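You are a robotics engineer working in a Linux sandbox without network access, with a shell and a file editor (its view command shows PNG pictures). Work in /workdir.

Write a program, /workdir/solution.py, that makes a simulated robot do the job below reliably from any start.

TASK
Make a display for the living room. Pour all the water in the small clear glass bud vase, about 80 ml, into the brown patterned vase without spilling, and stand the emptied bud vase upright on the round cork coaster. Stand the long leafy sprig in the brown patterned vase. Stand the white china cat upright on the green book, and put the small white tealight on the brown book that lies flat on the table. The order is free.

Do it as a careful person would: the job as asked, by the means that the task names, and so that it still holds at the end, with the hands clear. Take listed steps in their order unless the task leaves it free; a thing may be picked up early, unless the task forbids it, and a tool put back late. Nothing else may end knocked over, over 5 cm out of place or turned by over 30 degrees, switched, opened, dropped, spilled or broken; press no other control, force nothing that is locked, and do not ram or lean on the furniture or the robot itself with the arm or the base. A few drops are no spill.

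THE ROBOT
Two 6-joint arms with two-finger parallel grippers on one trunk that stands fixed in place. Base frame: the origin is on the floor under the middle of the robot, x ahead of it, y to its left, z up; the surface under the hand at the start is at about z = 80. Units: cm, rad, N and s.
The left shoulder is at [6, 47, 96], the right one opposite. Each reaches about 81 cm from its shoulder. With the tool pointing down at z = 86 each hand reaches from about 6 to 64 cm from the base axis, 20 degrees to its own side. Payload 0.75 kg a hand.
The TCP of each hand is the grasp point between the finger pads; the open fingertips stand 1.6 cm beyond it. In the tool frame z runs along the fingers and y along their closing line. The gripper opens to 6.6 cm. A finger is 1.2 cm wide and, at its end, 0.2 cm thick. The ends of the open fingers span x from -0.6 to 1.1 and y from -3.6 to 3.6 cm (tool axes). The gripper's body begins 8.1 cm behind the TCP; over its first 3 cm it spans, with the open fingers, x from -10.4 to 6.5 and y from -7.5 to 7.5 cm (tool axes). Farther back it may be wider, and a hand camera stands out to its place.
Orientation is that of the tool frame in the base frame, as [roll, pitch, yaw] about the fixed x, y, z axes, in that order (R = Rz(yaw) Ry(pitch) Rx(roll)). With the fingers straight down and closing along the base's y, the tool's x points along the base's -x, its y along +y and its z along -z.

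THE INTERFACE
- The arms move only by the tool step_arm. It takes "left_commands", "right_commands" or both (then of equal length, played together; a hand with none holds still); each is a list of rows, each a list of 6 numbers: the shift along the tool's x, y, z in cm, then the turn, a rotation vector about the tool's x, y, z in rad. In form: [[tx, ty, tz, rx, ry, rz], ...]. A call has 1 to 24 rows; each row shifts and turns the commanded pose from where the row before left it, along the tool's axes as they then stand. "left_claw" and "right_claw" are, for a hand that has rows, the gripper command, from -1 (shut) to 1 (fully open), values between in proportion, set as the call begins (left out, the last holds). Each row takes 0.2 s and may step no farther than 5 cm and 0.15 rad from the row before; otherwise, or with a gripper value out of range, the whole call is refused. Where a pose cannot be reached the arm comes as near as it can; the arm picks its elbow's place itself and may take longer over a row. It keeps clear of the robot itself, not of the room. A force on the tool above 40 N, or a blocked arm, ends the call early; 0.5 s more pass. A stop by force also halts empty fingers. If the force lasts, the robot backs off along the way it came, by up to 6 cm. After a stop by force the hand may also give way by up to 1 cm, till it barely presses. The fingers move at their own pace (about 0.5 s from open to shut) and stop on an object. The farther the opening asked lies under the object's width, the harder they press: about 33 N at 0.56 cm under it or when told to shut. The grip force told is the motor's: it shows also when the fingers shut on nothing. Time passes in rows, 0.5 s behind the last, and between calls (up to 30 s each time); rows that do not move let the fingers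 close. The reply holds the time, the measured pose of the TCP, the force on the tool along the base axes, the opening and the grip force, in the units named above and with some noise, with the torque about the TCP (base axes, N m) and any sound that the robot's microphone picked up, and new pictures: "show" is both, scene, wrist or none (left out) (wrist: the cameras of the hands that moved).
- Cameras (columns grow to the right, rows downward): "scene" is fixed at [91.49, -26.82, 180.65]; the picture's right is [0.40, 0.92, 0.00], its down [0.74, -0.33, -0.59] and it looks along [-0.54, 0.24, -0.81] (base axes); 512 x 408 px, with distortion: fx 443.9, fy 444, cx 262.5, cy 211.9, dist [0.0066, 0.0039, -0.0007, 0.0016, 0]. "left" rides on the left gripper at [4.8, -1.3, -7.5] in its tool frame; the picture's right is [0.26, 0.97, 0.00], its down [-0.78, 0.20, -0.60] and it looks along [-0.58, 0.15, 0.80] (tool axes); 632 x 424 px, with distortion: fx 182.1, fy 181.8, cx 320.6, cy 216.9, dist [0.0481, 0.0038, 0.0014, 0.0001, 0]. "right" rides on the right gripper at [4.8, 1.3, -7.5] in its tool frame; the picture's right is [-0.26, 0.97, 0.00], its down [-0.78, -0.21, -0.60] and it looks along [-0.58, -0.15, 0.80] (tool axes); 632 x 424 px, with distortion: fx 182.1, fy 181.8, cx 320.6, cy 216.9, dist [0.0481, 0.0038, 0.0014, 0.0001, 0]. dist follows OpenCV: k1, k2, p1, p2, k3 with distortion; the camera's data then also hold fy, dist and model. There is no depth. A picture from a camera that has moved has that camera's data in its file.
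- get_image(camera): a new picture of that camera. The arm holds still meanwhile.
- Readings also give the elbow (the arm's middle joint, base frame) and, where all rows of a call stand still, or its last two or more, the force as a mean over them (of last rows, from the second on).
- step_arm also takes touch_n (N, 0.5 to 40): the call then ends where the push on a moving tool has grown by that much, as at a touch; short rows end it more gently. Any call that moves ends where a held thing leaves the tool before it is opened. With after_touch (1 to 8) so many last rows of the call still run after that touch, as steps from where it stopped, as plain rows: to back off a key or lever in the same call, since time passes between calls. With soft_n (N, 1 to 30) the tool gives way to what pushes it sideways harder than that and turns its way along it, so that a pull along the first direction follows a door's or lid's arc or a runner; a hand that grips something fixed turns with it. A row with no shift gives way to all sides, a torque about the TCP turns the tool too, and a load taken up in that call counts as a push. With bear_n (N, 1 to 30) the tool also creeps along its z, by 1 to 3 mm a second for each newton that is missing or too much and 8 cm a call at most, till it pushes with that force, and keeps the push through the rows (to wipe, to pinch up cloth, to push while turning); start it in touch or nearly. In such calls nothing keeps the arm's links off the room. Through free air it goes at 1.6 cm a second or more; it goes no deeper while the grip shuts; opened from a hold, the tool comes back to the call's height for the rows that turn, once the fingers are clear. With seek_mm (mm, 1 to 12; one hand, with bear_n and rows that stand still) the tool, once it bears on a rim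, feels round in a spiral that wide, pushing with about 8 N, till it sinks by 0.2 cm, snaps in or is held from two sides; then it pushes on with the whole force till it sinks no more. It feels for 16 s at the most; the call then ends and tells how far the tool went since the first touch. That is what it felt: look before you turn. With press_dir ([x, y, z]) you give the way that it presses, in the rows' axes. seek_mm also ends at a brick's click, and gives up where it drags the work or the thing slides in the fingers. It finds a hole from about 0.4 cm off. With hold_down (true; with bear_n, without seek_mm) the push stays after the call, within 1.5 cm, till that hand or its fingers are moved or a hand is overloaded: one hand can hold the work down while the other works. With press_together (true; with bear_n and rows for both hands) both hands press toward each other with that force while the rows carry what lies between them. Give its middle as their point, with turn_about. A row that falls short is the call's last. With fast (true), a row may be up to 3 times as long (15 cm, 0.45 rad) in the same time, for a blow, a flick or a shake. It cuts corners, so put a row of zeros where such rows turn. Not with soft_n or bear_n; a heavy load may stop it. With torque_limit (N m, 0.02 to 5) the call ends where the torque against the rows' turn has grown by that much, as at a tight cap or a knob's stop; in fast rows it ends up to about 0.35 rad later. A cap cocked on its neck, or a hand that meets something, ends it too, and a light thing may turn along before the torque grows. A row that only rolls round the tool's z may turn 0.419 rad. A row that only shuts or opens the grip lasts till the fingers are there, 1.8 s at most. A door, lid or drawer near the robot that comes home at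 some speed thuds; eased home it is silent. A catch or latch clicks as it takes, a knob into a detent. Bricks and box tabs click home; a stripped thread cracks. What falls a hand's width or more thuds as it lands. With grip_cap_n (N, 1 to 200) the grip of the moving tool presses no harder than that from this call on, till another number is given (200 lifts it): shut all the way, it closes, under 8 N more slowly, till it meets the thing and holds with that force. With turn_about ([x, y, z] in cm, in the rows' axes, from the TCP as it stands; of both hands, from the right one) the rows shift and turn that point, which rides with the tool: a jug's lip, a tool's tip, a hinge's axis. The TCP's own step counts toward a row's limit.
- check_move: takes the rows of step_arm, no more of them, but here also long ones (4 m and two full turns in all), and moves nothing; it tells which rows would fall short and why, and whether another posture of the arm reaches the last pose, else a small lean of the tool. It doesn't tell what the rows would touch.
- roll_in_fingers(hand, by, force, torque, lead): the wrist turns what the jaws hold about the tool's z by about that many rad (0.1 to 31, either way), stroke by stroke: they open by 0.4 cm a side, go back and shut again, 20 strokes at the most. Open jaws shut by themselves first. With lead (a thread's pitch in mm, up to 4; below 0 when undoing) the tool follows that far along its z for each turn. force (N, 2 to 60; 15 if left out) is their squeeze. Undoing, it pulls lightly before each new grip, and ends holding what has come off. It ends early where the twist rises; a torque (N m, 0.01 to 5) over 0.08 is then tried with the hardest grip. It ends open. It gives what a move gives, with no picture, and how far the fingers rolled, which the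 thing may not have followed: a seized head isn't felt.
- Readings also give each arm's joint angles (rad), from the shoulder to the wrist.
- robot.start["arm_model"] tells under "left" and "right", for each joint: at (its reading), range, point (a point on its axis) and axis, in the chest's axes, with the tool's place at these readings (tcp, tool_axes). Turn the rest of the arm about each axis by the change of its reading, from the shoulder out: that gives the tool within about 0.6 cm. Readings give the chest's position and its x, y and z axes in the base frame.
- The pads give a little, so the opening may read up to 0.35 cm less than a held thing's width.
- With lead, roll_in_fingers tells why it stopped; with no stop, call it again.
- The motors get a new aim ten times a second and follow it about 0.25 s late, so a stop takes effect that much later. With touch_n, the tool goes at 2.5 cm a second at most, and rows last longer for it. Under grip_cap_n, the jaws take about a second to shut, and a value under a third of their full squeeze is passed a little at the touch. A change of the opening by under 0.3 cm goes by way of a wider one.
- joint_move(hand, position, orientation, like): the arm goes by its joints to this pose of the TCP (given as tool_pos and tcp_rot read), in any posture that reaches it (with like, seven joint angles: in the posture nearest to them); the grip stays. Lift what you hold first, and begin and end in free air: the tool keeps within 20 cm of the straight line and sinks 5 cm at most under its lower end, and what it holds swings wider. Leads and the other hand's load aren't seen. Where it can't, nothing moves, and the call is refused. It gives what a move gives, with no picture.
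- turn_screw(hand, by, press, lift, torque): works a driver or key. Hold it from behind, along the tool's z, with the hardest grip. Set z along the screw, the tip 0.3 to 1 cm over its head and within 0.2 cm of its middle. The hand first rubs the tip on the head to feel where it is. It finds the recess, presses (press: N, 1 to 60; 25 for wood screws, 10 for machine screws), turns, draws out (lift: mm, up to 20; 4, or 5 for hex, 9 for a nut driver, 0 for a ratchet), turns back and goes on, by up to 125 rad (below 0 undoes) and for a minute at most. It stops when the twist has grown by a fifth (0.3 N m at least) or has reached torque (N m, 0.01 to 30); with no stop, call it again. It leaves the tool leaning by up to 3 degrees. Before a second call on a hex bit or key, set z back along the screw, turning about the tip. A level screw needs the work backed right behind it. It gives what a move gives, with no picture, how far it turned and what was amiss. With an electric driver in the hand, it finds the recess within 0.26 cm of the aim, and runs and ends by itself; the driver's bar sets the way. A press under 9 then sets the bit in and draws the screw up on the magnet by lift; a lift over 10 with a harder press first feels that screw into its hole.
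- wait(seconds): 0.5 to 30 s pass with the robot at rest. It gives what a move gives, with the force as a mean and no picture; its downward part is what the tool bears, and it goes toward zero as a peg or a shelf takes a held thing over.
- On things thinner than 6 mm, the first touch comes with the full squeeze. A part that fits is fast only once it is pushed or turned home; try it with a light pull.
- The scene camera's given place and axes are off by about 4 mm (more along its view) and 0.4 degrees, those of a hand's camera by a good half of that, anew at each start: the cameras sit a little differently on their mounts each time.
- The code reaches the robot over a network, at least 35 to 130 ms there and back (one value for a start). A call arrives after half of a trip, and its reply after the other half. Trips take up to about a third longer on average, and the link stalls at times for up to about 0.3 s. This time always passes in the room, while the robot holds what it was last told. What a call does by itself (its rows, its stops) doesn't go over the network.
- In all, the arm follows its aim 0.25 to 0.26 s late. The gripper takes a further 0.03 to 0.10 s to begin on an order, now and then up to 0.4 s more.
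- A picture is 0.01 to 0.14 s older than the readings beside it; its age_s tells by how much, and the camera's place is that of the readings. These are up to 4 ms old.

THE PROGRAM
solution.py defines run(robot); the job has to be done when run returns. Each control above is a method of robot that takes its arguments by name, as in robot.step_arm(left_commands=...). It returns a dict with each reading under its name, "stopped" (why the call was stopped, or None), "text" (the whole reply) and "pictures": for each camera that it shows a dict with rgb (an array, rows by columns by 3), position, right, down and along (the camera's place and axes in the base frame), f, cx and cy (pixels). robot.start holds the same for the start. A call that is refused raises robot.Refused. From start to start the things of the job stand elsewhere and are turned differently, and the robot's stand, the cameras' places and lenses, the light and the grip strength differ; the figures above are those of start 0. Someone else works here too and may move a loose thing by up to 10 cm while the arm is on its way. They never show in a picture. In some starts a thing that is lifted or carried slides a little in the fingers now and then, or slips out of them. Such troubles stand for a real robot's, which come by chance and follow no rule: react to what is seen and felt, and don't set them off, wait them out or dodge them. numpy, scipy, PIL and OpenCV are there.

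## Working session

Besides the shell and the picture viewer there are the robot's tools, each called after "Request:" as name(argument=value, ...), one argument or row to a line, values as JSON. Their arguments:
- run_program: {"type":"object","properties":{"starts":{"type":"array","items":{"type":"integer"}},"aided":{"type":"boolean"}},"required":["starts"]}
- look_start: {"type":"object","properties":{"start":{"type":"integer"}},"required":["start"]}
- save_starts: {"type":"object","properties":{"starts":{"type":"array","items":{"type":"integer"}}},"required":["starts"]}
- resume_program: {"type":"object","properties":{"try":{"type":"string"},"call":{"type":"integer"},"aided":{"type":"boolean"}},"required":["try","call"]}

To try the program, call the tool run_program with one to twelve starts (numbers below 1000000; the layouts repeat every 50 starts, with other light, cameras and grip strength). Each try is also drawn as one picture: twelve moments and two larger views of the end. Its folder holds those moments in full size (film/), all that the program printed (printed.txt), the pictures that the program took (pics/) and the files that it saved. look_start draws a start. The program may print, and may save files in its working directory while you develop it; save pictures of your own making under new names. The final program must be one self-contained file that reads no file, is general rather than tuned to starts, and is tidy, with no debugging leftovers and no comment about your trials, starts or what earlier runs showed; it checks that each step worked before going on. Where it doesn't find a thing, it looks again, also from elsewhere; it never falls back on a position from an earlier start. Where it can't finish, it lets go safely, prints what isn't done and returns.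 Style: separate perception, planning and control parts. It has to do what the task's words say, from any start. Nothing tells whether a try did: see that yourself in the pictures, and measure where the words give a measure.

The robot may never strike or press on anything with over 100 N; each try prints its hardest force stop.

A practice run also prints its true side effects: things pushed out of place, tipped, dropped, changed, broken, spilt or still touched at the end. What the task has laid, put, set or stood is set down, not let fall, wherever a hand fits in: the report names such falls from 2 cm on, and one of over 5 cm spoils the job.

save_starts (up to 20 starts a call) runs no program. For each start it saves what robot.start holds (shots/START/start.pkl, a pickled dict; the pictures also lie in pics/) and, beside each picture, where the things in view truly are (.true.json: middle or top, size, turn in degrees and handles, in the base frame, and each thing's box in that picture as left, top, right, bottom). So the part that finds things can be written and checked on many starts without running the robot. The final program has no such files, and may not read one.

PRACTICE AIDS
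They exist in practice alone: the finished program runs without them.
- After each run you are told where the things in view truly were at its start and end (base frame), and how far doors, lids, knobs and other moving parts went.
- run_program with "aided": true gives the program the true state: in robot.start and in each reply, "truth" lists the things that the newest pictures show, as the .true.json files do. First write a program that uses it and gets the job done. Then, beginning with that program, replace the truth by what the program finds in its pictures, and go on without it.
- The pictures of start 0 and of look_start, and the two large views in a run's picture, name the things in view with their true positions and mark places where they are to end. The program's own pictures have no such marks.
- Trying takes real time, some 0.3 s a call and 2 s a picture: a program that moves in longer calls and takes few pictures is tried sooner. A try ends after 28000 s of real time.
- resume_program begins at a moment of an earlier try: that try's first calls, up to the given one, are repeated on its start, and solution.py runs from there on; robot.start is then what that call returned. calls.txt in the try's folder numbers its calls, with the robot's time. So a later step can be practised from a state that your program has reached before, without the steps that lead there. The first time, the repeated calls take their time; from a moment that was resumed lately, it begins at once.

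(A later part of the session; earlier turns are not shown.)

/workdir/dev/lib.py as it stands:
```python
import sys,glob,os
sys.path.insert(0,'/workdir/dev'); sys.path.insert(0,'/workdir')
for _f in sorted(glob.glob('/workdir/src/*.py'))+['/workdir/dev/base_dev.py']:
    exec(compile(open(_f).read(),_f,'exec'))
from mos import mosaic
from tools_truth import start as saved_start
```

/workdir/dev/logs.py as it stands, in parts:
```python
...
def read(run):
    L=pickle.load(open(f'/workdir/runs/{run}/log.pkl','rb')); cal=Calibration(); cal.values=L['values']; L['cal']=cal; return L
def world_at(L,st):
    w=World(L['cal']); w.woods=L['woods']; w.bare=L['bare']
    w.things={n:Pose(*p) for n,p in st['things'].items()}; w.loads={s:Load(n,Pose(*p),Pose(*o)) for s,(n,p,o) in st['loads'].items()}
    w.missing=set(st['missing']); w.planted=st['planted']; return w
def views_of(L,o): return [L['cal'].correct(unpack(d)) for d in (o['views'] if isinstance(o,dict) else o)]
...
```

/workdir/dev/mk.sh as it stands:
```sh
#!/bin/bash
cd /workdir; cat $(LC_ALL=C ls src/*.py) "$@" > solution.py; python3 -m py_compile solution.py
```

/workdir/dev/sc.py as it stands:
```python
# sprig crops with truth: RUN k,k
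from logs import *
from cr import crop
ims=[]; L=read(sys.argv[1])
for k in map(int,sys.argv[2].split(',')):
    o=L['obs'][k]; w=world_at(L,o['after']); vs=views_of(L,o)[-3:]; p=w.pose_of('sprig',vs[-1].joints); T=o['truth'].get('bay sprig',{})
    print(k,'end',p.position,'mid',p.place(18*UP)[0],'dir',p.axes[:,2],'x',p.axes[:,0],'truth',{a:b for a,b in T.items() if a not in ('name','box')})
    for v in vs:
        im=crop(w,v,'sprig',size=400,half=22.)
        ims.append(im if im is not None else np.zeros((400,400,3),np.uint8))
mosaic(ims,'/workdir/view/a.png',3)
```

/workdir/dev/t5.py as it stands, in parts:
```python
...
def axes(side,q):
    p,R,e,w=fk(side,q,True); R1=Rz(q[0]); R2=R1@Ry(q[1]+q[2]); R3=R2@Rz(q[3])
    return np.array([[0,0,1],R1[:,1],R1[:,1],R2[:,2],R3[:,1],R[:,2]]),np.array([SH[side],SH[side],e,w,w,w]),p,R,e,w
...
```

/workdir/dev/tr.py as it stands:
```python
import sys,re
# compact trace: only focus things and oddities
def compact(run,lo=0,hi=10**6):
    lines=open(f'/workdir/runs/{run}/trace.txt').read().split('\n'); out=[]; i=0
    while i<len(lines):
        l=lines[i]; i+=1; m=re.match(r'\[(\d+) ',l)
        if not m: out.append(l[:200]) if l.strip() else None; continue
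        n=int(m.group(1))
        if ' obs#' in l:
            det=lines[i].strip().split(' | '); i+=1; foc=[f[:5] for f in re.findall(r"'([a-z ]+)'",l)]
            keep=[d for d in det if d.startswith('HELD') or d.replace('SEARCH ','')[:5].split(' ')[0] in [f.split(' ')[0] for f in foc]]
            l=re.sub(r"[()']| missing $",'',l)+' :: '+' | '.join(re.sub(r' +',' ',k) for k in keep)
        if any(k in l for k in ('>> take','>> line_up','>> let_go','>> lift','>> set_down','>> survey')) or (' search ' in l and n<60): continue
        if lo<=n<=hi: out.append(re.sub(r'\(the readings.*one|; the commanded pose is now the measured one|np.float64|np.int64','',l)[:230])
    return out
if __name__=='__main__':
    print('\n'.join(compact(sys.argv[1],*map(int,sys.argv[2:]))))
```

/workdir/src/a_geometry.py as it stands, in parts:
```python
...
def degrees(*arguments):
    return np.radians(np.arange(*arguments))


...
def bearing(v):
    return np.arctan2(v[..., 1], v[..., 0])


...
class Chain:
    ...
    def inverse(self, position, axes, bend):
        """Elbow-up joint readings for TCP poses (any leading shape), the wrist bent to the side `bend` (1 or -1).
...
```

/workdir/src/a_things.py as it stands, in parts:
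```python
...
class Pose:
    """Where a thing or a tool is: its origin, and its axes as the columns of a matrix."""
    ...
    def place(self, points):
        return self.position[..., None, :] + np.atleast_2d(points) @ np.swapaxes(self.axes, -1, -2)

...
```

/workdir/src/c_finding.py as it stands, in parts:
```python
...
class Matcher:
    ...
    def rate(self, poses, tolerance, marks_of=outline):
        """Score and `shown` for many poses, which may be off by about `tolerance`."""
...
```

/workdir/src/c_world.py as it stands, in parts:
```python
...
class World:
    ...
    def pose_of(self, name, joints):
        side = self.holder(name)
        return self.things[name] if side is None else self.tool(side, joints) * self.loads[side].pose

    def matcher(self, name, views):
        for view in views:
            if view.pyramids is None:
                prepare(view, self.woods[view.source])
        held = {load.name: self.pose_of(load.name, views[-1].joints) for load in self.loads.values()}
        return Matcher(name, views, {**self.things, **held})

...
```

```bash
cd /workdir; dev/mk.sh; ls runs | tail -40; python3 dev/tr.py 015_start55 | tail -40; cat dev/cr.py dev/h1.py
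```

```text
011_start0
011_start1
012_start0
012_start10
012_start13
012_start19
012_start2
012_start24
012_start28
012_start3
012_start32
012_start36
012_start5
012_start7
013_start16
013_start17
013_start19
013_start2
013_start20
013_start23
013_start34
013_start36
013_start5
013_start6
014_start1
014_start5
014_start8
015_start1
015_start11
015_start12
015_start14
015_start15
015_start18
015_start21
015_start4
015_start55
015_start8
015_start86
015_start9
016_start55
[81 190s] obs#4 cat, shift 0.19 :: cat 0.43/1.7/0.2
[83 196s] >> move tealight
[83 196s] >> pick tealight to_goal tealight_grasps
[90 207s] obs#5 tealight, shift 0.04 :: teali 0.59/1.4/0.0
[96 211s] obs#6 tealight, shift 0.04 :: teali 0.54/1.1/0.0 | SEARCH tealigh 0.54/1.1 at [38.85 -5.86 80. ]
[98 215s] reach_for True opening 3.63 q [ 0.93  0.6   1.55 -0.11  0.79 -2.65]
[104 226s] obs#7 tealight, brown book shift 0.21 :: HELD teali 0.69/0.7/0.2 d=[0.04 0.16 0.04] r=[ 1.2 -0. -0. ] | brown 0.36/1.0/0.2 | SEARCH brown b 0.36/1.0 at [ 39.43 -41.8 80. ]
[110 230s] obs#8 tealight, brown book shift 0.18 :: HELD teali 0.69/0.7/0.2 d=[-0.1 -0.04 -0.15] r=[-1.5 3.66 -0. ] | brown 0.37/1.0/0.1 | SEARCH brown b 0.37/1.0 at [ 39.35 -41.71 80. ]
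[117 239s] obs#9 tealight, shift 0.16 :: teali 0.68/1.1/0.2
[120 246s] >> pour
[120 246s] >> pick bud vase pour_and_place bud_grasps
[126 256s] obs#10 bud vase, shift 0.06 :: bud v 0.41/3.0/0.1
[132 261s] obs#11 bud vase, shift 0.16 :: bud v 0.43/2.6/0.2
[134 265s] reach_for True opening 1.44 q [ 0.43  0.46  2.05  0.03 -0.66  0.  ]
[140 273s] obs#12 bud vase, vase shift 0.58 :: HELD bud v 0.42/1.3/0.6 d=[0.24 0.29 0.25] r=[ 3.16 -0.6 -0. ] | vase 0.39/1.5/0.5 | SEARCH vase 0.39/1.5 at [50.33 -4.13 80. ]
[140 273s] >> tip right ((1.1225383280245793), (-1))
[145 278s] obs#13 bud vase, vase shift 0.62 :: HELD bud v 0.41/1.4/0.6 d=[ 0. -0.34 -0.45] r=[-2.81 -0. 0. ] | vase 0.52/1.0/0.1
[155 302s] obs#14 bud vase, vase shift 0.83 :: HELD bud v 0.42/1.3/0.8 d=[0.07 0.61 0.56] r=[ 4.06 -0.65 -0. ] | vase 0.39/1.4/0.1 | SEARCH vase 0.39/1.4 at [50.45 -4.18 80. ]
[155 302s] water line 0.24
[155 302s] >> move bud vase
[159 308s] obs#15 bud vase, coaster shift 0.54 :: HELD bud v 0.40/1.5/0.5 d=[-0.08 -0.48 -0.08] r=[-3.76 0.95 -0. ] | coast 0.42/0.3/0.1 | SEARCH coaster 0.42/0.3 at [ 40.07 -23.04 80. ]
[165 313s] obs#16 bud vase, coaster shift 0.40 :: HELD bud v 0.40/1.3/0.4 d=[-0.21 0.26 0.22] r=[ 1.25 0.95 -0. ] | coast 0.40/0.3/0.1 | SEARCH coaster 0.40/0.3 at [ 40.21 -23.16 80. ]
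[172 321s] obs#17 bud vase, shift 0.16 :: bud v 0.41/2.4/0.2
[176 333s] >> plant
[176 333s] >> rake
[182 342s] obs#18 sprig, shift 0.37 :: sprig 0.51/1.2/0.4
[189 355s] obs#19 sprig, shift 6.74 :: sprig 0.04/1.1/0.8 | SEARCH sprig 0.52/1.1 at [59.23 12.16 80.35]
[192 366s] >> pick sprig insertion stem_grasps
[198 375s] obs#20 sprig, shift 0.13 :: sprig 0.40/0.9/0.1 | SEARCH sprig 0.43/1.0 at [59.38 11.06 80.35]
[204 381s] obs#21 sprig, shift 0.11 :: sprig 0.38/0.9/0.1 | SEARCH sprig 0.41/0.9 at [59.36 11.46 80.35]
[206 388s] reach_for True opening 0.45 q [ 0.44  1.08  0.84  1.01  0.92 -1.72]
[213 401s] obs#22 sprig, vase shift 3.91 :: HELD sprig 0.26/1.0/3.9 d=[-3.07 -1.43 -1.96] r=[-4.3 8.5 -0. ] | vase 0.55/1.5/0.4
[217 404s] obs#23 sprig, vase shift 0.62 :: HELD sprig 0.27/1.0/0.6 d=[ 0.01 -0.62 0.03] r=[-1.5 -0.16 0. ] | vase 0.56/1.6/0.1
[224 412s] obs#24 sprig, shift 0.70 :: HELD sprig 0.26/0.8/0.7 d=[0.12 0. 0.48] r=[ 0. -0.99 0. ]
[228 424s] HEARD heard: thud
[232 434s] >> review
[236 436s] obs#25  shift 0.00 :: 
[236 436s] leaves 0.30
[237 438s] >> finish
[238 439s] cpu 51
# crops round a thing: run name k1,k2 [plain]
from logs import *
def crop(w,v,name,overlay=True,size=240,half=8.):
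    p=w.pose_of(name,v.joints); mid=p.place(surface(name)).mean(0); u=v.project(mid); r=half/v.pixel_size(mid)
    if not (0<u[0]<v.size[0] and 0<u[1]<v.size[1]): return None
    s=size/(2*r); M=np.array([[s,0,size/2-s*u[0]],[0,s,size/2-s*u[1]]]); im=cv2.warpAffine(gamma(v.rgb),M,(size,size),flags=cv2.INTER_CUBIC)
    if overlay:
        for m in outline(name,p.inverse().place(v.position),0.1):
            if m.tangents is None: continue
            for x in v.project(p.place(m.points[0] if m.points.ndim==3 else m.points)): cv2.circle(im,tuple(np.rint(M@np.r_[x,1]).astype(int).tolist()),1,(255,0,255),-1)
    return np.ascontiguousarray(im[...,::-1])
if __name__=='__main__':
    ims=[]; name=sys.argv[1]
    for a in sys.argv[2:]:
        run,ks=a.split(':'); L=read(run)
        for k in ks.split(','):
            o=L['obs'][int(k)]; w=world_at(L,o['after'])
            for v in views_of(L,o)[-3:]:
                im=crop(w,v,name,half=14. if name=='bud vase' else 22. if name=='sprig' else 8.)
                if im is not None: cv2.putText(im,f'{run[9:]}:{k} {v.source}',(3,14),0,0.45,(0,255,255),1); ims.append(im)
    mosaic(ims,'/workdir/view/a.png',6)
# held fits again from logs
from logs import *
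for run in sys.argv[1:]:
    L=read(run); out=[]
    for k,o in enumerate(L['obs']):
        if o['focus'][:1] in (('search',),('leaves',)): continue
        w=world_at(L,o['before']); wa=world_at(L,o['after'])
        for side,load in w.loads.items():
            if load.name not in o['focus']: continue
            vs=views_of(L,o); tool=w.tool(side,vs[-1].joints); p=tool*load.pose; t=time.process_time()
            s=w.matcher(load.name,vs).held(p,tool.place(PAD)[0]); rel=p.inverse()*s.pose; d=apart(load.name,s.pose,tool*wa.loads[side].pose)
            out.append(f'{k}{load.name[0]} {s.score:.2f}'+(f' [off old {d:.1f} d={rel.position} r={np.degrees(to_rotvec(rel.axes)).round()} {time.process_time()-t:.1f}s]' if d>0.6 else ''))
    print(run,' | '.join(out),flush=True)
```

```bash
cd /workdir/dev; export OMP_NUM_THREADS=1 OPENBLAS_NUM_THREADS=1; python3 sc.py 015_start55 22,24,25
```

```text
22 end [ 53.07  -6.41 101.61] mid [ 45.8   -7.33 118.05] dir [-0.4  -0.05  0.91] x [-0.27  0.96 -0.07] truth {'centre': [44.2, -7.2, 119.8], 'size': [7.1, 1.2, 36.0], 'yaw': 110.0, 'tilt': 20, 'foot_top_z': [102.5, 137.1], 'call': 213}
24 end [49.76 -4.03 95.91] mid [ 45.9   -6.67 113.3 ] dir [-0.21 -0.15  0.97] x [-0.13  0.98  0.12] truth {'centre': [44.7, -6.4, 114.7], 'size': [7.1, 1.2, 36.0], 'yaw': 97.0, 'tilt': 16, 'foot_top_z': [96.5, 132.9], 'call': 224}Traceback (most recent call last):
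  File "/workdir/dev/sc.py", line 6, in <module>
    o=L['obs'][k]; w=world_at(L,o['after']); vs=views_of(L,o)[-3:]; p=w.pose_of('sprig',vs[-1].joints); T=o['truth'].get('bay sprig',{})
                                                                      ~~~~~~~~~^^^^^^^^^^^^^^^^^^^^^^^
  File "/workdir/src/c_world.py", line 55, in pose_of
    return self.things[name] if side is None else self.tool(side, joints) * self.loads[side].pose
           ~~~~~~~~~~~^^^^^^
KeyError: 'sprig'
```

```bash
cd /workdir/dev; export OMP_NUM_THREADS=1 OPENBLAS_NUM_THREADS=1; python3 logs.py 015_start55 22,24 scene,right,left 3
```

```text
(no output)
```

View /workdir/view/a.png

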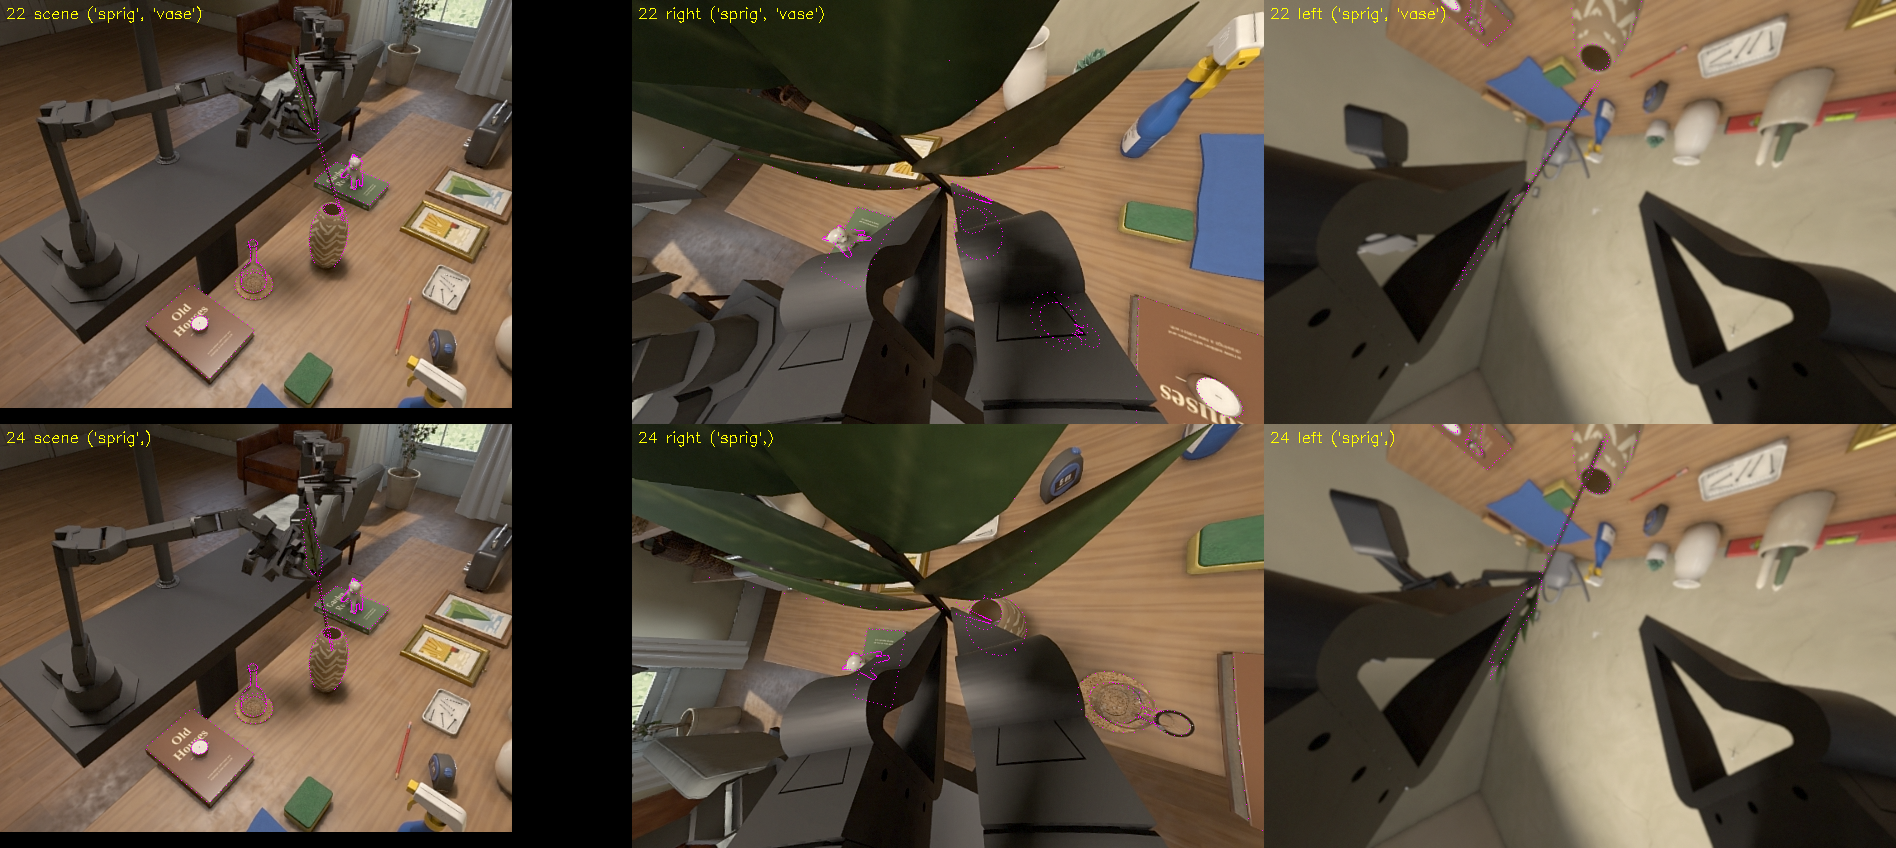

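```bash
cd /workdir/dev; export OMP_NUM_THREADS=1 OPENBLAS_NUM_THREADS=1; cat > s1.py <<'EOF'
# held sprig fits in tool axes
from logs import *
import glob,os
for d in sorted(glob.glob('/workdir/runs/01[2-9]_*')+glob.glob('/workdir/runs/0[2-9]?_*')):
    run=os.path.basename(d)
    if not os.path.exists(d+'/log.pkl') or (len(sys.argv)>1 and not run.startswith(sys.argv[1])): continue
    L=read(run)
    for k,o in enumerate(L['obs']):
        for side,(n,p,_) in o['after']['loads'].items():
            if n!='sprig' or 'sprig' not in o['focus'] or o['focus'][0]=='search': continue
            w=world_at(L,o['after']); vs=views_of(L,o); P=w.pose_of('sprig',vs[-1].joints); p=Pose(*p); b=Pose(*o['before']['loads'][side][1])
            m=w.matcher('sprig',vs); sc=m.rate(P[None],0.1)
            per=[w.matcher('sprig',[v]).rate(P[None],0.1) for v in vs]
            T=o['truth'].get('bay sprig',{})
            mid=P.place(8*UP)[0]
            print(run[2:].replace('_start','_'),k,side[0],'dir',p.axes[:,2],'was y %.2f'%b.axes[1,2],'pad',p.inverse().place(PAD)[0],'sc %.2f'%sc[0][0],' '.join('%.2f/%.1f'%(a[0],b_[0]) for a,b_ in per),'az',np.degrees([bearing(mid-v.position) for v in vs]).round().astype(int),'dc',P.place(18*UP)[0]-T.get('centre',0),'tilt %.0f/%s'%(np.degrees(np.arccos(P.axes[2,2])),T.get('tilt')))
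EOF
python3 s1.py 2>&1 | sed 's/  */ /g'
```

```text
2_0 17 r dir [ 0.75 0.01 -0.67] was y -0.00 pad [ 0.26 1.07 17.54] sc 0.32 0.24/0.4 0.10/0.2 0.35/0.6 az [152 88 -51] dc [ 0.9 -0.39 0.55] tilt 12/11
2_0 18 r dir [ 0.74 0.02 -0.67] was y 0.01 pad [ 0.44 0.98 17.58] sc 0.33 0.26/0.4 0.06/0.2 0.35/0.6 az [152 86 -51] dc [ 1.04 -0.48 0.46] tilt 10/9
2_0 19 r dir [ 0.74 0.02 -0.67] was y 0.02 pad [ 0.52 0.94 17.63] sc 0.30 0.21/0.2 0.07/0.2 0.32/0.5 az [152 86 -52] dc [ 1.14 -0.53 0.45] tilt 10/9
2_10 30 l dir [ 0.98 -0.01 0.18] was y 0.00 pad [-0.13 1.03 2.24] sc 0.51 0.38/0.2 0.35/0.2 0.31/0.1 az [-94 45 -68] dc [-0.66 -0.31 0.36] tilt 90/90
2_10 35 l dir [ 0.99 -0.01 0.17] was y -0.00 pad [-0.25 0.82 2.19] sc 0.42 0.19/0.1 0.35/0.3 0.29/0.1 az [-106 57 -61] dc [-0.93 0.01 0.21] tilt 90/90
2_10 36 l dir [ 0.99 -0.02 0.17] was y -0.01 pad [-0.16 0.9 2.55] sc 0.36 0.12/0.0 0.31/0.5 0.24/0.1 az [-106 46 -59] dc [-0.84 0.21 0.54] tilt 89/90
2_10 37 l dir [ 0.99 -0.02 0.15] was y -0.02 pad [-0.25 1.1 2.5 ] sc 0.37 0.10/0.0 0.33/0.5 0.22/0.1 az [-106 47 -59] dc [-0.79 0.17 0.46] tilt 88/90
2_10 38 r dir [ 0.94 0.01 -0.33] was y -0.00 pad [ 0. 0.58 17.31] sc 0.40 0.38/0.6 0.21/0.2 0.36/0.7 az [-101 86 -60] dc [-0.38 0.03 0.05] tilt 1/2
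2_10 39 r dir [ 0.94 -0. -0.33] was y 0.01 pad [ 0. 0.58 17.26] sc 0.37 0.34/0.5 0.20/0.2 0.31/0.6 az [-101 85 -60] dc [-0.3 0.07 0.11] tilt 0/1
2_13 27 l dir [0.99 0.01 0.11] was y 0.00 pad [-0. -1.01 2.41] sc 0.45 0.35/0.4 0.32/0.2 0.34/0.2 az [-117 61 -62] dc [-0.3 -0.13 -0.23] tilt 92/90
2_13 28 l dir [1. 0.02 0.1 ] was y 0.01 pad [ 0.13 -1.01 2.24] sc 0.37 0.28/0.2 0.27/0.5 0.31/0.1 az [-117 52 -64] dc [-0.56 -0.18 -0.11] tilt 91/90
2_13 29 l dir [1. 0. 0.1] was y 0.02 pad [ 0.09 -0.84 2.37] sc 0.39 0.25/0.1 0.30/0.5 0.32/0.1 az [-117 53 -64] dc [-0.48 -0.2 0.23] tilt 91/90
2_13 30 r dir [ 0.87 0.01 -0.5 ] was y -0.00 pad [ 0.02 -0.39 17.56] sc 0.44 0.45/0.7 0.13/0.1 0.38/0.7 az [-108 86 -59] dc [-0.48 -0.02 0.09] tilt 10/10
2_13 31 r dir [ 0.87 -0.01 -0.49] was y 0.01 pad [ 0.06 -0.27 17.64] sc 0.43 0.42/0.5 0.12/0.1 0.38/0.6 az [-108 84 -59] dc [-0.5 -0.05 0.11] tilt 9/10
2_19 26 l dir [ 0.98 -0. 0.21] was y -0.00 pad [-0.17 1.08 2.47] sc 0.41 0.28/0.5 0.35/0.3 0.37/0.2 az [163 57 -93] dc [-0.08 0.32 0.19] tilt 92/93
2_19 27 l dir [ 0.98 -0.01 0.21] was y -0.00 pad [-0.17 1.08 2.38] sc 0.40 0.28/0.3 0.31/0.5 0.36/0.2 az [163 57 -95] dc [-0.23 0.12 0.18] tilt 92/93
2_19 28 l dir [ 0.98 -0. 0.2 ] was y -0.01 pad [-0.26 1.2 2.38] sc 0.40 0.29/0.3 0.30/0.5 0.36/0.2 az [163 57 -94] dc [-0.17 0.16 0.14] tilt 92/93
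2_19 29 r dir [ 0.96 0.01 -0.26] was y -0.00 pad [ 0.22 0.06 17.05] sc 0.33 0.31/0.3 0.25/0.1 0.25/0.7 az [174 85 -52] dc [ 0.3 -0.15 0.2 ] tilt 5/7
2_19 30 r dir [ 0.97 0.01 -0.26] was y 0.01 pad [ 0.13 0.06 16.88] sc 0.37 0.31/0.3 0.22/0.1 0.32/0.7 az [173 96 -50] dc [ 0.35 -0.01 0.27] tilt 1/3
2_19 31 r dir [ 0.97 0.01 -0.25] was y 0.01 pad [ 0.13 0.1 17.02] sc 0.31 0.23/0.2 0.21/0.1 0.26/0.6 az [173 96 -50] dc [ 0.33 -0.05 0.31] tilt 1/3
2_2 20 l dir [0.96 0.01 0.28] was y 0.00 pad [-0.42 1.22 2.46] sc 0.37 0.30/0.5 0.32/0.5 0.30/0.2 az [147 53 -60] dc [-0.19 0.64 -0.23] tilt 91/91
2_2 21 l dir [0.96 0.01 0.28] was y 0.01 pad [-0.38 1.27 2.42] sc 0.41 0.32/0.5 0.37/0.5 0.30/0.2 az [147 46 -60] dc [-0.17 0.64 -0.1 ] tilt 91/91
2_2 22 l dir [0.96 0.01 0.27] was y 0.01 pad [-0.46 1.4 2.5 ] sc 0.43 0.34/0.5 0.37/0.5 0.30/0.2 az [147 48 -60] dc [-0.12 0.66 -0.21] tilt 91/91
2_2 23 r dir [ 0.94 -0.01 -0.34] was y 0.00 pad [ 0.18 -0.43 16.96] sc 0.40 0.33/0.5 0.19/0.1 0.37/0.7 az [151 93 -62] dc [-0.05 0.38 0.01] tilt 1/1
2_2 24 r dir [ 0.94 -0.02 -0.34] was y -0.01 pad [ 0.31 -0.6 16.79] sc 0.41 0.35/0.5 0.19/0.1 0.36/0.7 az [151 90 -61] dc [0.13 0.02 0.27] tilt 1/1
2_2 25 r dir [ 0.94 -0.01 -0.34] was y -0.02 pad [ 0.35 -0.6 16.74] sc 0.34 0.28/0.3 0.12/0.1 0.31/0.5 az [151 93 -62] dc [ 0.2 -0.02 0.32] tilt 1/1
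2_24 20 r dir [ 0.61 -0.01 -0.79] was y -0.00 pad [-0.04 0.48 18.28] sc 0.34 0.24/0.5 0.20/0.2 0.35/0.4 az [132 40 -54] dc [ 0.09 -0.15 -0.88] tilt 12/11
2_24 21 r dir [ 0.61 -0.02 -0.79] was y -0.01 pad [-0.08 0.52 18.24] sc 0.35 0.23/0.5 0.22/0.2 0.35/0.4 az [132 42 -54] dc [ 0.01 -0.14 -0.81] tilt 10/9
2_24 22 r dir [ 0.61 -0.02 -0.79] was y -0.02 pad [-0.16 0.48 18.38] sc 0.32 0.21/0.3 0.20/0.2 0.31/0.3 az [132 39 -54] dc [ 0.07 -0.09 -0.9 ] tilt 10/9
2_28 17 r dir [-0.86 0.01 -0.52] was y -0.00 pad [-0.46 0.95 17.3 ] sc 0.46 0.35/0.6 0.35/0.2 0.42/0.4 az [173 32 -43] dc [ 0.28 -0.09 0.23] tilt 21/20
2_28 18 r dir [-0.85 0. -0.52] was y 0.01 pad [-0.55 0.86 17.47] sc 0.40 0.32/0.4 0.34/0.2 0.29/0.3 az [172 32 -42] dc [ 0.31 -0.03 0.15] tilt 17/16
2_3 31 r dir [-0.85 -0. -0.53] was y -0.00 pad [-0.08 0.83 17.56] sc 0.37 0.35/0.6 0.19/0.2 0.32/0.7 az [-154 70 -50] dc [ 0.2 0.17 -0.28] tilt 12/12
2_3 32 r dir [-0.85 -0.02 -0.53] was y -0.00 pad [-0.08 0.83 17.47] sc 0.37 0.32/0.4 0.29/0.2 0.28/0.5 az [-154 70 -50] dc [ 0.12 0.2 -0.13] tilt 10/10
2_32 17 l dir [-0.99 0. 0.15] was y -0.00 pad [-0.21 1. 2.46] sc 0.37 0.31/0.5 0.29/0.3 0.25/0.1 az [163 57 -75] dc [0.28 0.1 0.14] tilt 89/89
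2_32 18 l dir [-0.99 0. 0.15] was y 0.00 pad [-0.43 1.12 2.33] sc 0.44 0.37/0.5 0.33/0.2 0.27/0.1 az [154 47 -74] dc [ 0.59 -0.14 -0.07] tilt 89/90
2_32 26 r dir [ 0.69 -0. -0.72] was y 0.00 pad [-0.21 0.65 18.17] sc 0.35 0.29/0.6 0.19/0.2 0.34/0.5 az [173 86 -51] dc [ 0.66 -0.39 -0.34] tilt 21/21
2_32 27 r dir [ 0.69 -0.01 -0.72] was y -0.00 pad [-0.3 0.65 18.12] sc 0.35 0.28/0.6 0.18/0.2 0.35/0.5 az [173 86 -51] dc [ 0.64 -0.44 -0.37] tilt 20/19
2_32 28 r dir [ 0.7 -0.01 -0.72] was y -0.01 pad [-0.38 0.74 17.95] sc 0.32 0.30/0.5 0.11/0.2 0.29/0.4 az [172 87 -50] dc [ 0.57 -0.41 0.01] tilt 16/16
2_5 29 l dir [0.94 0.01 0.34] was y 0.00 pad [-0.49 1.45 2.41] sc 0.44 0.39/0.6 0.37/0.4 0.27/0.2 az [-149 54 -52] dc [0.62 0.27 0.05] tilt 91/91
2_5 30 l dir [0.93 0.01 0.36] was y 0.01 pad [-0.49 1.49 2.1 ] sc 0.53 0.46/0.5 0.36/0.2 0.39/0.2 az [-138 42 -54] dc [0.68 0.01 0. ] tilt 90/91
2_5 37 l dir [0.94 0.01 0.34] was y 0.00 pad [-0.53 1.44 2.38] sc 0.44 0.39/0.6 0.37/0.4 0.24/0.2 az [-149 53 -53] dc [ 0.62 -0.05 0.03] tilt 90/91
2_5 38 l dir [0.94 0.01 0.35] was y 0.01 pad [-0.53 1.57 2.38] sc 0.53 0.46/0.5 0.36/0.2 0.38/0.2 az [-138 42 -52] dc [ 0.72 -0.01 -0.02] tilt 90/91
2_7 28 l dir [0.99 0.01 0.16] was y -0.00 pad [-0.55 1.08 2.54] sc 0.43 0.30/0.4 0.36/0.3 0.36/0.2 az [-150 57 -78] dc [0.2 0.15 0.05] tilt 89/90
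2_7 29 l dir [0.99 0. 0.15] was y 0.01 pad [-0.47 1.12 2.54] sc 0.43 0.16/0.1 0.38/0.5 0.34/0.2 az [-150 70 -78] dc [0.12 0.2 0.2 ] tilt 89/90
2_7 30 l dir [ 0.99 -0.01 0.14] was y 0.00 pad [-0.47 1.12 2.54] sc 0.41 0.14/0.1 0.36/0.5 0.32/0.2 az [-150 66 -78] dc [0.18 0.23 0.47] tilt 88/90
2_7 31 r dir [ 0.99 0. -0.16] was y 0.00 pad [ 0.33 0.32 17.1 ] sc 0.45 0.38/0.4 0.18/0.1 0.42/0.7 az [-140 97 -48] dc [ 0.39 0.12 -0.06] tilt 1/2
2_7 32 r dir [ 0.99 0.01 -0.15] was y 0.00 pad [ 0.37 0.23 17.23] sc 0.38 0.27/0.3 0.18/0.1 0.37/0.6 az [-140 96 -49] dc [ 0.48 0.06 -0.12] tilt 1/1
3_16 20 r dir [-0.86 0. -0.51] was y -0.00 pad [-0.47 0.92 17.52] sc 0.36 0.18/0.2 0.34/0.2 0.28/0.5 az [ 74 67 -46] dc [-0.04 -0.38 0.61] tilt 10/10
3_16 21 r dir [-0.85 -0.01 -0.53] was y 0.00 pad [-0.38 0.92 17.36] sc 0.37 0.18/0.1 0.34/0.2 0.26/0.4 az [ 74 66 -46] dc [ 0.02 -0.41 0.81] tilt 10/10
3_17 20 r dir [ 0.81 -0. -0.59] was y 0.00 pad [-0.32 0.8 18.04] sc 0.36 0.36/0.6 0.14/0.2 0.30/0.6 az [-116 91 -53] dc [0.09 0.15 0.06] tilt 1/1
3_17 21 r dir [ 0.8 -0.01 -0.59] was y -0.00 pad [-0.41 0.8 18.04] sc 0.33 0.33/0.5 0.18/0.2 0.23/0.4 az [-116 92 -53] dc [0.03 0.26 0.04] tilt 1/1
3_19 20 l dir [ 0.87 -0. 0.5 ] was y 0.00 pad [-0.19 1.12 1.69] sc 0.45 0.42/0.5 0.35/0.4 0.30/0.2 az [163 52 -58] dc [-0.19 -0.23 0.04] tilt 90/90
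3_19 21 l dir [0.87 0. 0.5 ] was y -0.00 pad [-0.11 1.16 1.96] sc 0.43 0.42/0.5 0.31/0.5 0.33/0.2 az [163 73 -56] dc [-0.18 0.1 0.06] tilt 90/90
3_19 22 l dir [0.87 0. 0.5 ] was y 0.00 pad [-0.15 1.16 2.13] sc 0.47 0.41/0.5 0.37/0.5 0.35/0.2 az [163 74 -55] dc [-0.19 0.24 0.08] tilt 90/91
3_19 23 r dir [ 0.98 0.01 -0.17] was y -0.00 pad [ 0.09 -0.33 17.1 ] sc 0.39 0.32/0.3 0.22/0.1 0.34/0.7 az [173 98 -51] dc [0.2 0.04 0.02] tilt 0/1
3_19 24 r dir [ 0.99 0.02 -0.17] was y 0.01 pad [ 0.01 -0.29 17.01] sc 0.35 0.24/0.2 0.25/0.1 0.29/0.6 az [173 97 -50] dc [0.16 0.01 0.06] tilt 0/1
3_2 20 l dir [0.72 0.01 0.69] was y 0.00 pad [-0.32 1. 1.27] sc 0.45 0.36/0.5 0.27/0.3 0.45/0.3 az [134 53 -55] dc [-0.23 0.22 0.02] tilt 99/99
3_2 21 l dir [0.72 0.01 0.7 ] was y 0.01 pad [-0.23 1.26 1.19] sc 0.44 0.33/0.5 0.37/0.5 0.41/0.3 az [134 91 -55] dc [-0.14 0.24 -0.21] tilt 99/99
3_2 22 l dir [0.72 0. 0.69] was y 0.01 pad [-0.28 1.35 1.49] sc 0.41 0.29/0.4 0.34/0.5 0.39/0.3 az [134 97 -55] dc [-0.3 0.52 -0.24] tilt 99/99
3_2 23 l dir [0.71 0.02 0.7 ] was y 0.00 pad [-0.28 1.35 1.58] sc 0.44 0.32/0.5 0.38/0.5 0.42/0.3 az [134 92 -56] dc [-0.32 0.58 -0.08] tilt 99/100
3_2 24 l dir [0.71 0.02 0.7 ] was y 0.02 pad [-0.28 1.3 1.57] sc 0.44 0.32/0.5 0.38/0.5 0.41/0.3 az [134 92 -56] dc [-0.31 0.57 -0.14] tilt 99/100
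3_2 25 l dir [0.72 0.02 0.7 ] was y 0.02 pad [-0.28 1.35 1.35] sc 0.42 0.32/0.4 0.35/0.5 0.38/0.3 az [134 95 -56] dc [-0.3 0.27 -0.07] tilt 99/100
3_2 26 r dir [ 1. -0.01 0. ] was y -0.00 pad [ 0.18 -0.2 17.02] sc 0.32 0.36/0.3 0.12/0.1 0.24/0.5 az [151 105 -52] dc [-0.01 0.23 0.54] tilt 1/1
3_2 27 r dir [ 1. -0.02 0. ] was y -0.01 pad [ 0.4 -0.2 17.07] sc 0.25 0.21/0.1 0.13/0.1 0.21/0.4 az [150 104 -51] dc [0.1 0.04 0.53] tilt 1/1
3_20 23 l dir [0.84 0. 0.54] was y 0.00 pad [-0.15 1.24 2.12] sc 0.47 0.44/0.3 0.35/0.4 0.31/0.2 az [-93 52 -56] dc [-0.14 -0.04 0.01] tilt 92/93
3_20 24 l dir [0.85 0. 0.53] was y 0.00 pad [-0.15 1.12 2.08] sc 0.42 0.26/0.1 0.35/0.5 0.32/0.2 az [-93 73 -57] dc [-0.25 -0.08 0.2 ] tilt 92/93
3_20 25 l dir [0.84 0. 0.55] was y 0.00 pad [-0.15 1.03 2.25] sc 0.40 0.15/0.1 0.35/0.5 0.29/0.2 az [-93 75 -56] dc [-0.22 0.13 0.05] tilt 93/93
3_20 26 r dir [ 0.99 0.01 -0.17] was y 0.00 pad [ 0.17 0.02 17.23] sc 0.43 0.32/0.2 0.30/0.1 0.37/0.7 az [-91 9 -61] dc [ 0.06 -0.12 -0.19] tilt 1/1
3_20 27 r dir [ 0.99 0.01 -0.17] was y 0.01 pad [ 0.13 0.02 17.41] sc 0.40 0.23/0.1 0.30/0.1 0.33/0.6 az [-91 7 -60] dc [ 0.09 -0.19 -0.1 ] tilt 0/1
3_23 26 r dir [-0.85 -0. -0.53] was y -0.00 pad [-0.22 1. 18.04] sc 0.43 0.27/0.4 0.42/0.2 0.38/0.5 az [116 26 -44] dc [ 0.18 -0.17 0.02] tilt 21/21
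3_23 27 r dir [-0.85 -0.01 -0.53] was y -0.00 pad [-0.31 0.96 18. ] sc 0.40 0.23/0.3 0.40/0.2 0.30/0.3 az [116 25 -44] dc [ 0.09 -0.11 0.09] tilt 17/15
3_34 37 r dir [-0.8 -0.01 -0.59] was y -0.00 pad [-0.21 0.84 18.12] sc 0.41 0.14/0.1 0.36/0.2 0.36/0.5 az [ 85 68 -48] dc [ 0.41 -0.53 -0.07] tilt 11/10
3_34 38 r dir [-0.8 -0.01 -0.6 ] was y -0.01 pad [-0.13 0.89 18.73] sc 0.38 0.13/0.1 0.34/0.2 0.29/0.4 az [ 85 68 -48] dc [ 0.45 -0.4 -0.63] tilt 10/9
3_36 22 l dir [0.72 0. 0.7 ] was y -0.00 pad [-0.28 1.31 1.67] sc 0.44 0.34/0.3 0.35/0.4 0.34/0.3 az [-98 47 -58] dc [-0.46 -0.23 -0.07] tilt 98/99
3_36 23 l dir [ 0.73 -0. 0.69] was y 0.00 pad [-0.18 1.44 1.84] sc 0.41 0.31/0.2 0.37/0.5 0.26/0.3 az [-98 73 -57] dc [-0.48 -0.08 0.15] tilt 98/99
3_36 24 l dir [0.72 0. 0.7 ] was y -0.00 pad [-0.18 1.22 1.76] sc 0.39 0.25/0.2 0.35/0.5 0.26/0.3 az [-98 76 -58] dc [-0.5 -0.1 0.1] tilt 99/100
3_36 25 r dir [ 0.99 0. -0.15] was y 0.00 pad [ 0.09 0.33 17.28] sc 0.38 0.37/0.6 0.26/0.1 0.30/0.7 az [-93 91 -48] dc [-0.07 -0.18 0.11] tilt 2/2
3_36 26 r dir [ 0.99 0.01 -0.14] was y 0.00 pad [ 0. 0.5 17.42] sc 0.34 0.33/0.5 0.24/0.2 0.25/0.6 az [-93 90 -48] dc [-0.02 -0.04 0.09] tilt 1/1
3_5 28 r dir [-0.8 -0.01 -0.59] was y -0.00 pad [-0.3 1.33 17.82] sc 0.43 0.40/0.7 0.31/0.2 0.35/0.6 az [-142 68 -49] dc [0.86 0.15 0.37] tilt 12/11
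3_5 29 r dir [-0.81 -0.01 -0.59] was y -0.01 pad [-0.3 1.33 18. ] sc 0.43 0.40/0.7 0.35/0.2 0.34/0.6 az [-142 68 -49] dc [0.89 0.18 0.23] tilt 10/9
3_5 30 r dir [-0.8 0. -0.6] was y -0.01 pad [-0.42 1.33 17.91] sc 0.38 0.36/0.6 0.30/0.2 0.27/0.5 az [-141 68 -49] dc [0.9 0.16 0.09] tilt 11/10
3_6 46 r dir [-0.8 -0.01 -0.6 ] was y 0.00 pad [-0.14 0.83 18.6 ] sc 0.40 0.29/0.3 0.34/0.2 0.35/0.6 az [131 69 -49] dc [-0.08 -0.61 0.5 ] tilt 11/10
3_6 47 r dir [-0.79 -0.01 -0.62] was y -0.01 pad [-0.05 0.74 18.7 ] sc 0.36 0.29/0.3 0.26/0.2 0.31/0.5 az [133 69 -52] dc [-0.11 -0.86 0.51] tilt 21/19
3_6 48 r dir [-0.78 -0. -0.63] was y -0.01 pad [-0.05 0.78 18.65] sc 0.31 0.18/0.1 0.31/0.2 0.21/0.5 az [132 69 -50] dc [-0.06 -0.75 0.58] tilt 16/13
5_1 21 l dir [ 0.83 -0.01 0.56] was y 0.00 pad [-0.15 1.16 1.73] sc 0.48 0.39/0.5 0.37/0.4 0.41/0.2 az [124 47 -58] dc [ 0.29 -0.23 -0.01] tilt 94/94
5_1 22 l dir [0.83 0. 0.56] was y -0.01 pad [-0.19 1.16 1.82] sc 0.45 0.37/0.4 0.35/0.5 0.39/0.2 az [124 75 -57] dc [ 0.28 -0.07 0.08] tilt 94/95
5_1 23 l dir [0.83 0. 0.56] was y 0.00 pad [-0.28 1.24 1.9 ] sc 0.46 0.31/0.3 0.42/0.5 0.34/0.2 az [124 77 -56] dc [ 0.34 0.01 -0.11] tilt 94/95
5_1 24 r dir [ 0.99 0.01 -0.16] was y 0.00 pad [ 0.13 0.15 17.11] sc 0.37 0.28/0.4 0.22/0.1 0.35/0.7 az [119 22 -46] dc [ 0.57 -0.29 0.06] tilt 9/9
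5_1 25 r dir [ 0.99 0.01 -0.15] was y 0.01 pad [ 0.09 0.15 17.11] sc 0.30 0.23/0.3 0.23/0.1 0.25/0.5 az [119 21 -45] dc [ 0.62 -0.25 0.13] tilt 10/10
5_11 20 r dir [ 0.81 -0. -0.59] was y -0.00 pad [-0.06 0.65 17.77] sc 0.39 0.36/0.6 0.13/0.2 0.38/0.6 az [-119 86 -49] dc [-0.18 -0.42 0.09] tilt 11/10
5_11 21 r dir [ 0.8 0. -0.59] was y -0.00 pad [-0.23 0.65 18.03] sc 0.36 0.33/0.5 0.16/0.2 0.31/0.5 az [-119 88 -48] dc [-0.3 -0.3 -0.18] tilt 11/10
5_12 21 r dir [ 0.74 0. -0.67] was y 0.00 pad [-0.26 0.69 18.28] sc 0.34 0.26/0.3 0.16/0.2 0.33/0.5 az [111 93 -51] dc [ 0.29 -0.19 -0.03] tilt 12/10
5_12 22 r dir [ 0.74 0. -0.67] was y 0.00 pad [-0.3 0.69 18.19] sc 0.35 0.31/0.4 0.22/0.2 0.28/0.4 az [111 79 -51] dc [ 0.14 -0.2 0.01] tilt 10/9
5_12 23 r dir [ 0.74 0.01 -0.68] was y 0.00 pad [-0.39 0.78 18.75] sc 0.29 0.19/0.2 0.20/0.2 0.24/0.3 az [111 78 -51] dc [ 0.16 -0.01 -0.48] tilt 10/8
5_14 20 r dir [ 0.76 0.01 -0.64] was y -0.00 pad [-0.22 0.88 18.49] sc 0.39 0.34/0.7 0.13/0.2 0.40/0.7 az [-110 29 -51] dc [0.23 0.11 0.17] tilt 10/10
5_14 21 r dir [ 0.76 0.01 -0.65] was y 0.01 pad [-0.22 0.88 18.41] sc 0.38 0.33/0.7 0.13/0.2 0.39/0.7 az [-110 28 -51] dc [0.18 0.14 0.13] tilt 10/10
5_14 22 r dir [ 0.76 0.04 -0.65] was y 0.01 pad [-0.05 0.88 18.86] sc 0.31 0.24/0.5 0.17/0.2 0.31/0.5 az [-109 30 -51] dc [ 0.31 -0.03 -0.33] tilt 10/10
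5_15 20 r dir [ 0.75 0.01 -0.66] was y -0.00 pad [-0.22 0.96 17.88] sc 0.36 0.30/0.3 0.13/0.2 0.36/0.7 az [116 114 -60] dc [ 0.06 -0.25 0.28] tilt 2/0
5_15 21 r dir [ 0.74 0.01 -0.68] was y 0.01 pad [-0.25 1.04 18.15] sc 0.30 0.19/0.2 0.12/0.2 0.30/0.6 az [116 116 -60] dc [-0.01 -0.28 0.13] tilt 0/2
5_18 20 r dir [ 0.75 0.01 -0.66] was y -0.00 pad [-0.22 0.58 18.54] sc 0.38 0.28/0.4 0.21/0.2 0.36/0.5 az [120 45 -48] dc [ 0.04 -0.16 0.15] tilt 11/10
5_18 21 r dir [ 0.75 0.02 -0.66] was y 0.01 pad [-0.13 0.49 18.72] sc 0.41 0.34/0.5 0.22/0.2 0.38/0.4 az [122 26 -51] dc [ 0.01 -0.17 0.06] tilt 19/18
5_18 22 r dir [ 0.75 0.03 -0.66] was y 0.02 pad [-0.04 0.63 19.02] sc 0.36 0.28/0.4 0.24/0.2 0.33/0.3 az [121 27 -49] dc [ 0.22 -0.16 -0.25] tilt 15/14
5_21 21 r dir [ 0.76 -0.01 -0.65] was y -0.00 pad [-0.04 0.88 18.15] sc 0.35 0.23/0.3 0.13/0.2 0.37/0.6 az [107 96 -55] dc [ 0.38 -0.3 -0.17] tilt 11/11
5_21 22 r dir [ 0.76 -0. -0.65] was y -0.01 pad [ 0.05 0.87 18.24] sc 0.32 0.18/0.2 0.11/0.2 0.35/0.5 az [107 96 -54] dc [ 0.36 -0.28 -0.19] tilt 11/10
5_4 20 r dir [ 0.81 -0. -0.59] was y 0.00 pad [-0.05 1.17 17.43] sc 0.36 0.32/0.6 0.06/0.1 0.39/0.6 az [-127 83 -50] dc [1. 0.43 0.34] tilt 11/11
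5_4 21 r dir [ 0.81 -0.01 -0.59] was y -0.00 pad [-0.14 1.16 17.61] sc 0.33 0.31/0.5 0.07/0.1 0.32/0.5 az [-127 83 -50] dc [0.9 0.49 0.11] tilt 10/10
5_55 22 r dir [ 0.6 -0.16 -0.79] was y 0.00 pad [-0.03 0.8 20.26] sc 0.26 0.13/0.4 0.15/0.1 0.31/0.4 az [116 27 -51] dc [ 1.6 -0.13 -1.75] tilt 24/20
5_55 23 r dir [ 0.58 -0.16 -0.8 ] was y -0.16 pad [ 0.01 0.89 20.26] sc 0.27 0.18/0.5 0.12/0.1 0.30/0.4 az [117 43 -53] dc [ 1.45 0.09 -1.85] tilt 21/21
5_55 24 r dir [ 0.58 -0.14 -0.81] was y -0.16 pad [ 0.23 0.89 19.78] sc 0.26 0.23/0.3 0.14/0.1 0.19/0.3 az [117 48 -52] dc [ 1.2 -0.27 -1.4 ] tilt 15/16
5_8 28 r dir [ 0.74 -0. -0.67] was y 0.00 pad [-0.35 0.81 17.4 ] sc 0.44 0.44/0.7 0.20/0.2 0.33/0.4 az [-111 77 -48] dc [-0.25 0.02 -0.11] tilt 12/11
5_8 29 r dir [ 0.74 0.01 -0.67] was y -0.00 pad [-0.27 0.81 17.44] sc 0.42 0.41/0.6 0.17/0.2 0.36/0.5 az [-110 89 -49] dc [-0.14 0.04 -0.13] tilt 20/19
5_8 30 r dir [ 0.74 -0.01 -0.67] was y 0.01 pad [-0.31 0.81 17.27] sc 0.39 0.39/0.5 0.16/0.2 0.31/0.4 az [-110 90 -49] dc [-0.22 -0.04 0.04] tilt 18/16
5_86 22 l dir [0.81 0. 0.59] was y -0.00 pad [-0.07 1.07 1.75] sc 0.42 0.35/0.4 0.34/0.5 0.32/0.2 az [-152 48 -65] dc [-0.5 -0.17 0.02] tilt 91/91
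5_86 23 l dir [0.81 0. 0.59] was y 0.00 pad [0.01 1.29 1.88] sc 0.48 0.34/0.4 0.48/0.5 0.32/0.2 az [-152 73 -64] dc [-0.53 0.05 -0.02] tilt 91/91
5_86 24 l dir [0.81 0. 0.59] was y 0.00 pad [-0.03 1.16 1.84] sc 0.50 0.34/0.4 0.48/0.5 0.35/0.2 az [-152 75 -64] dc [-0.48 -0.06 -0.01] tilt 91/91
5_86 25 r dir [ 0.98 0.02 -0.18] was y 0.00 pad [-0.08 0.29 17.06] sc 0.38 0.27/0.6 0.25/0.1 0.39/0.5 az [-144 4 -49] dc [-0.42 -0.12 0.06] tilt 1/1
5_86 26 r dir [ 0.98 0.02 -0.18] was y 0.02 pad [ 0.01 0.29 17.23] sc 0.33 0.19/0.4 0.25/0.1 0.33/0.4 az [-144 2 -49] dc [-0.37 -0.15 0.04] tilt 0/1
5_9 20 r dir [ 0.68 -0.01 -0.74] was y 0.00 pad [-0.12 0.72 18.78] sc 0.35 0.29/0.4 0.23/0.2 0.30/0.5 az [116 41 -51] dc [ 0.36 -0.16 -0.42] tilt 12/11
5_9 21 r dir [ 0.68 -0. -0.74] was y -0.01 pad [-0.12 0.72 18.74] sc 0.36 0.30/0.4 0.24/0.2 0.30/0.5 az [117 44 -52] dc [ 0.33 -0.07 -0.42] tilt 9/8
5_9 22 r dir [ 0.67 0.02 -0.74] was y -0.00 pad [-0.26 0.72 18.65] sc 0.32 0.22/0.3 0.25/0.2 0.25/0.4 az [116 43 -51] dc [ 0.29 -0.02 -0.28] tilt 10/9
```

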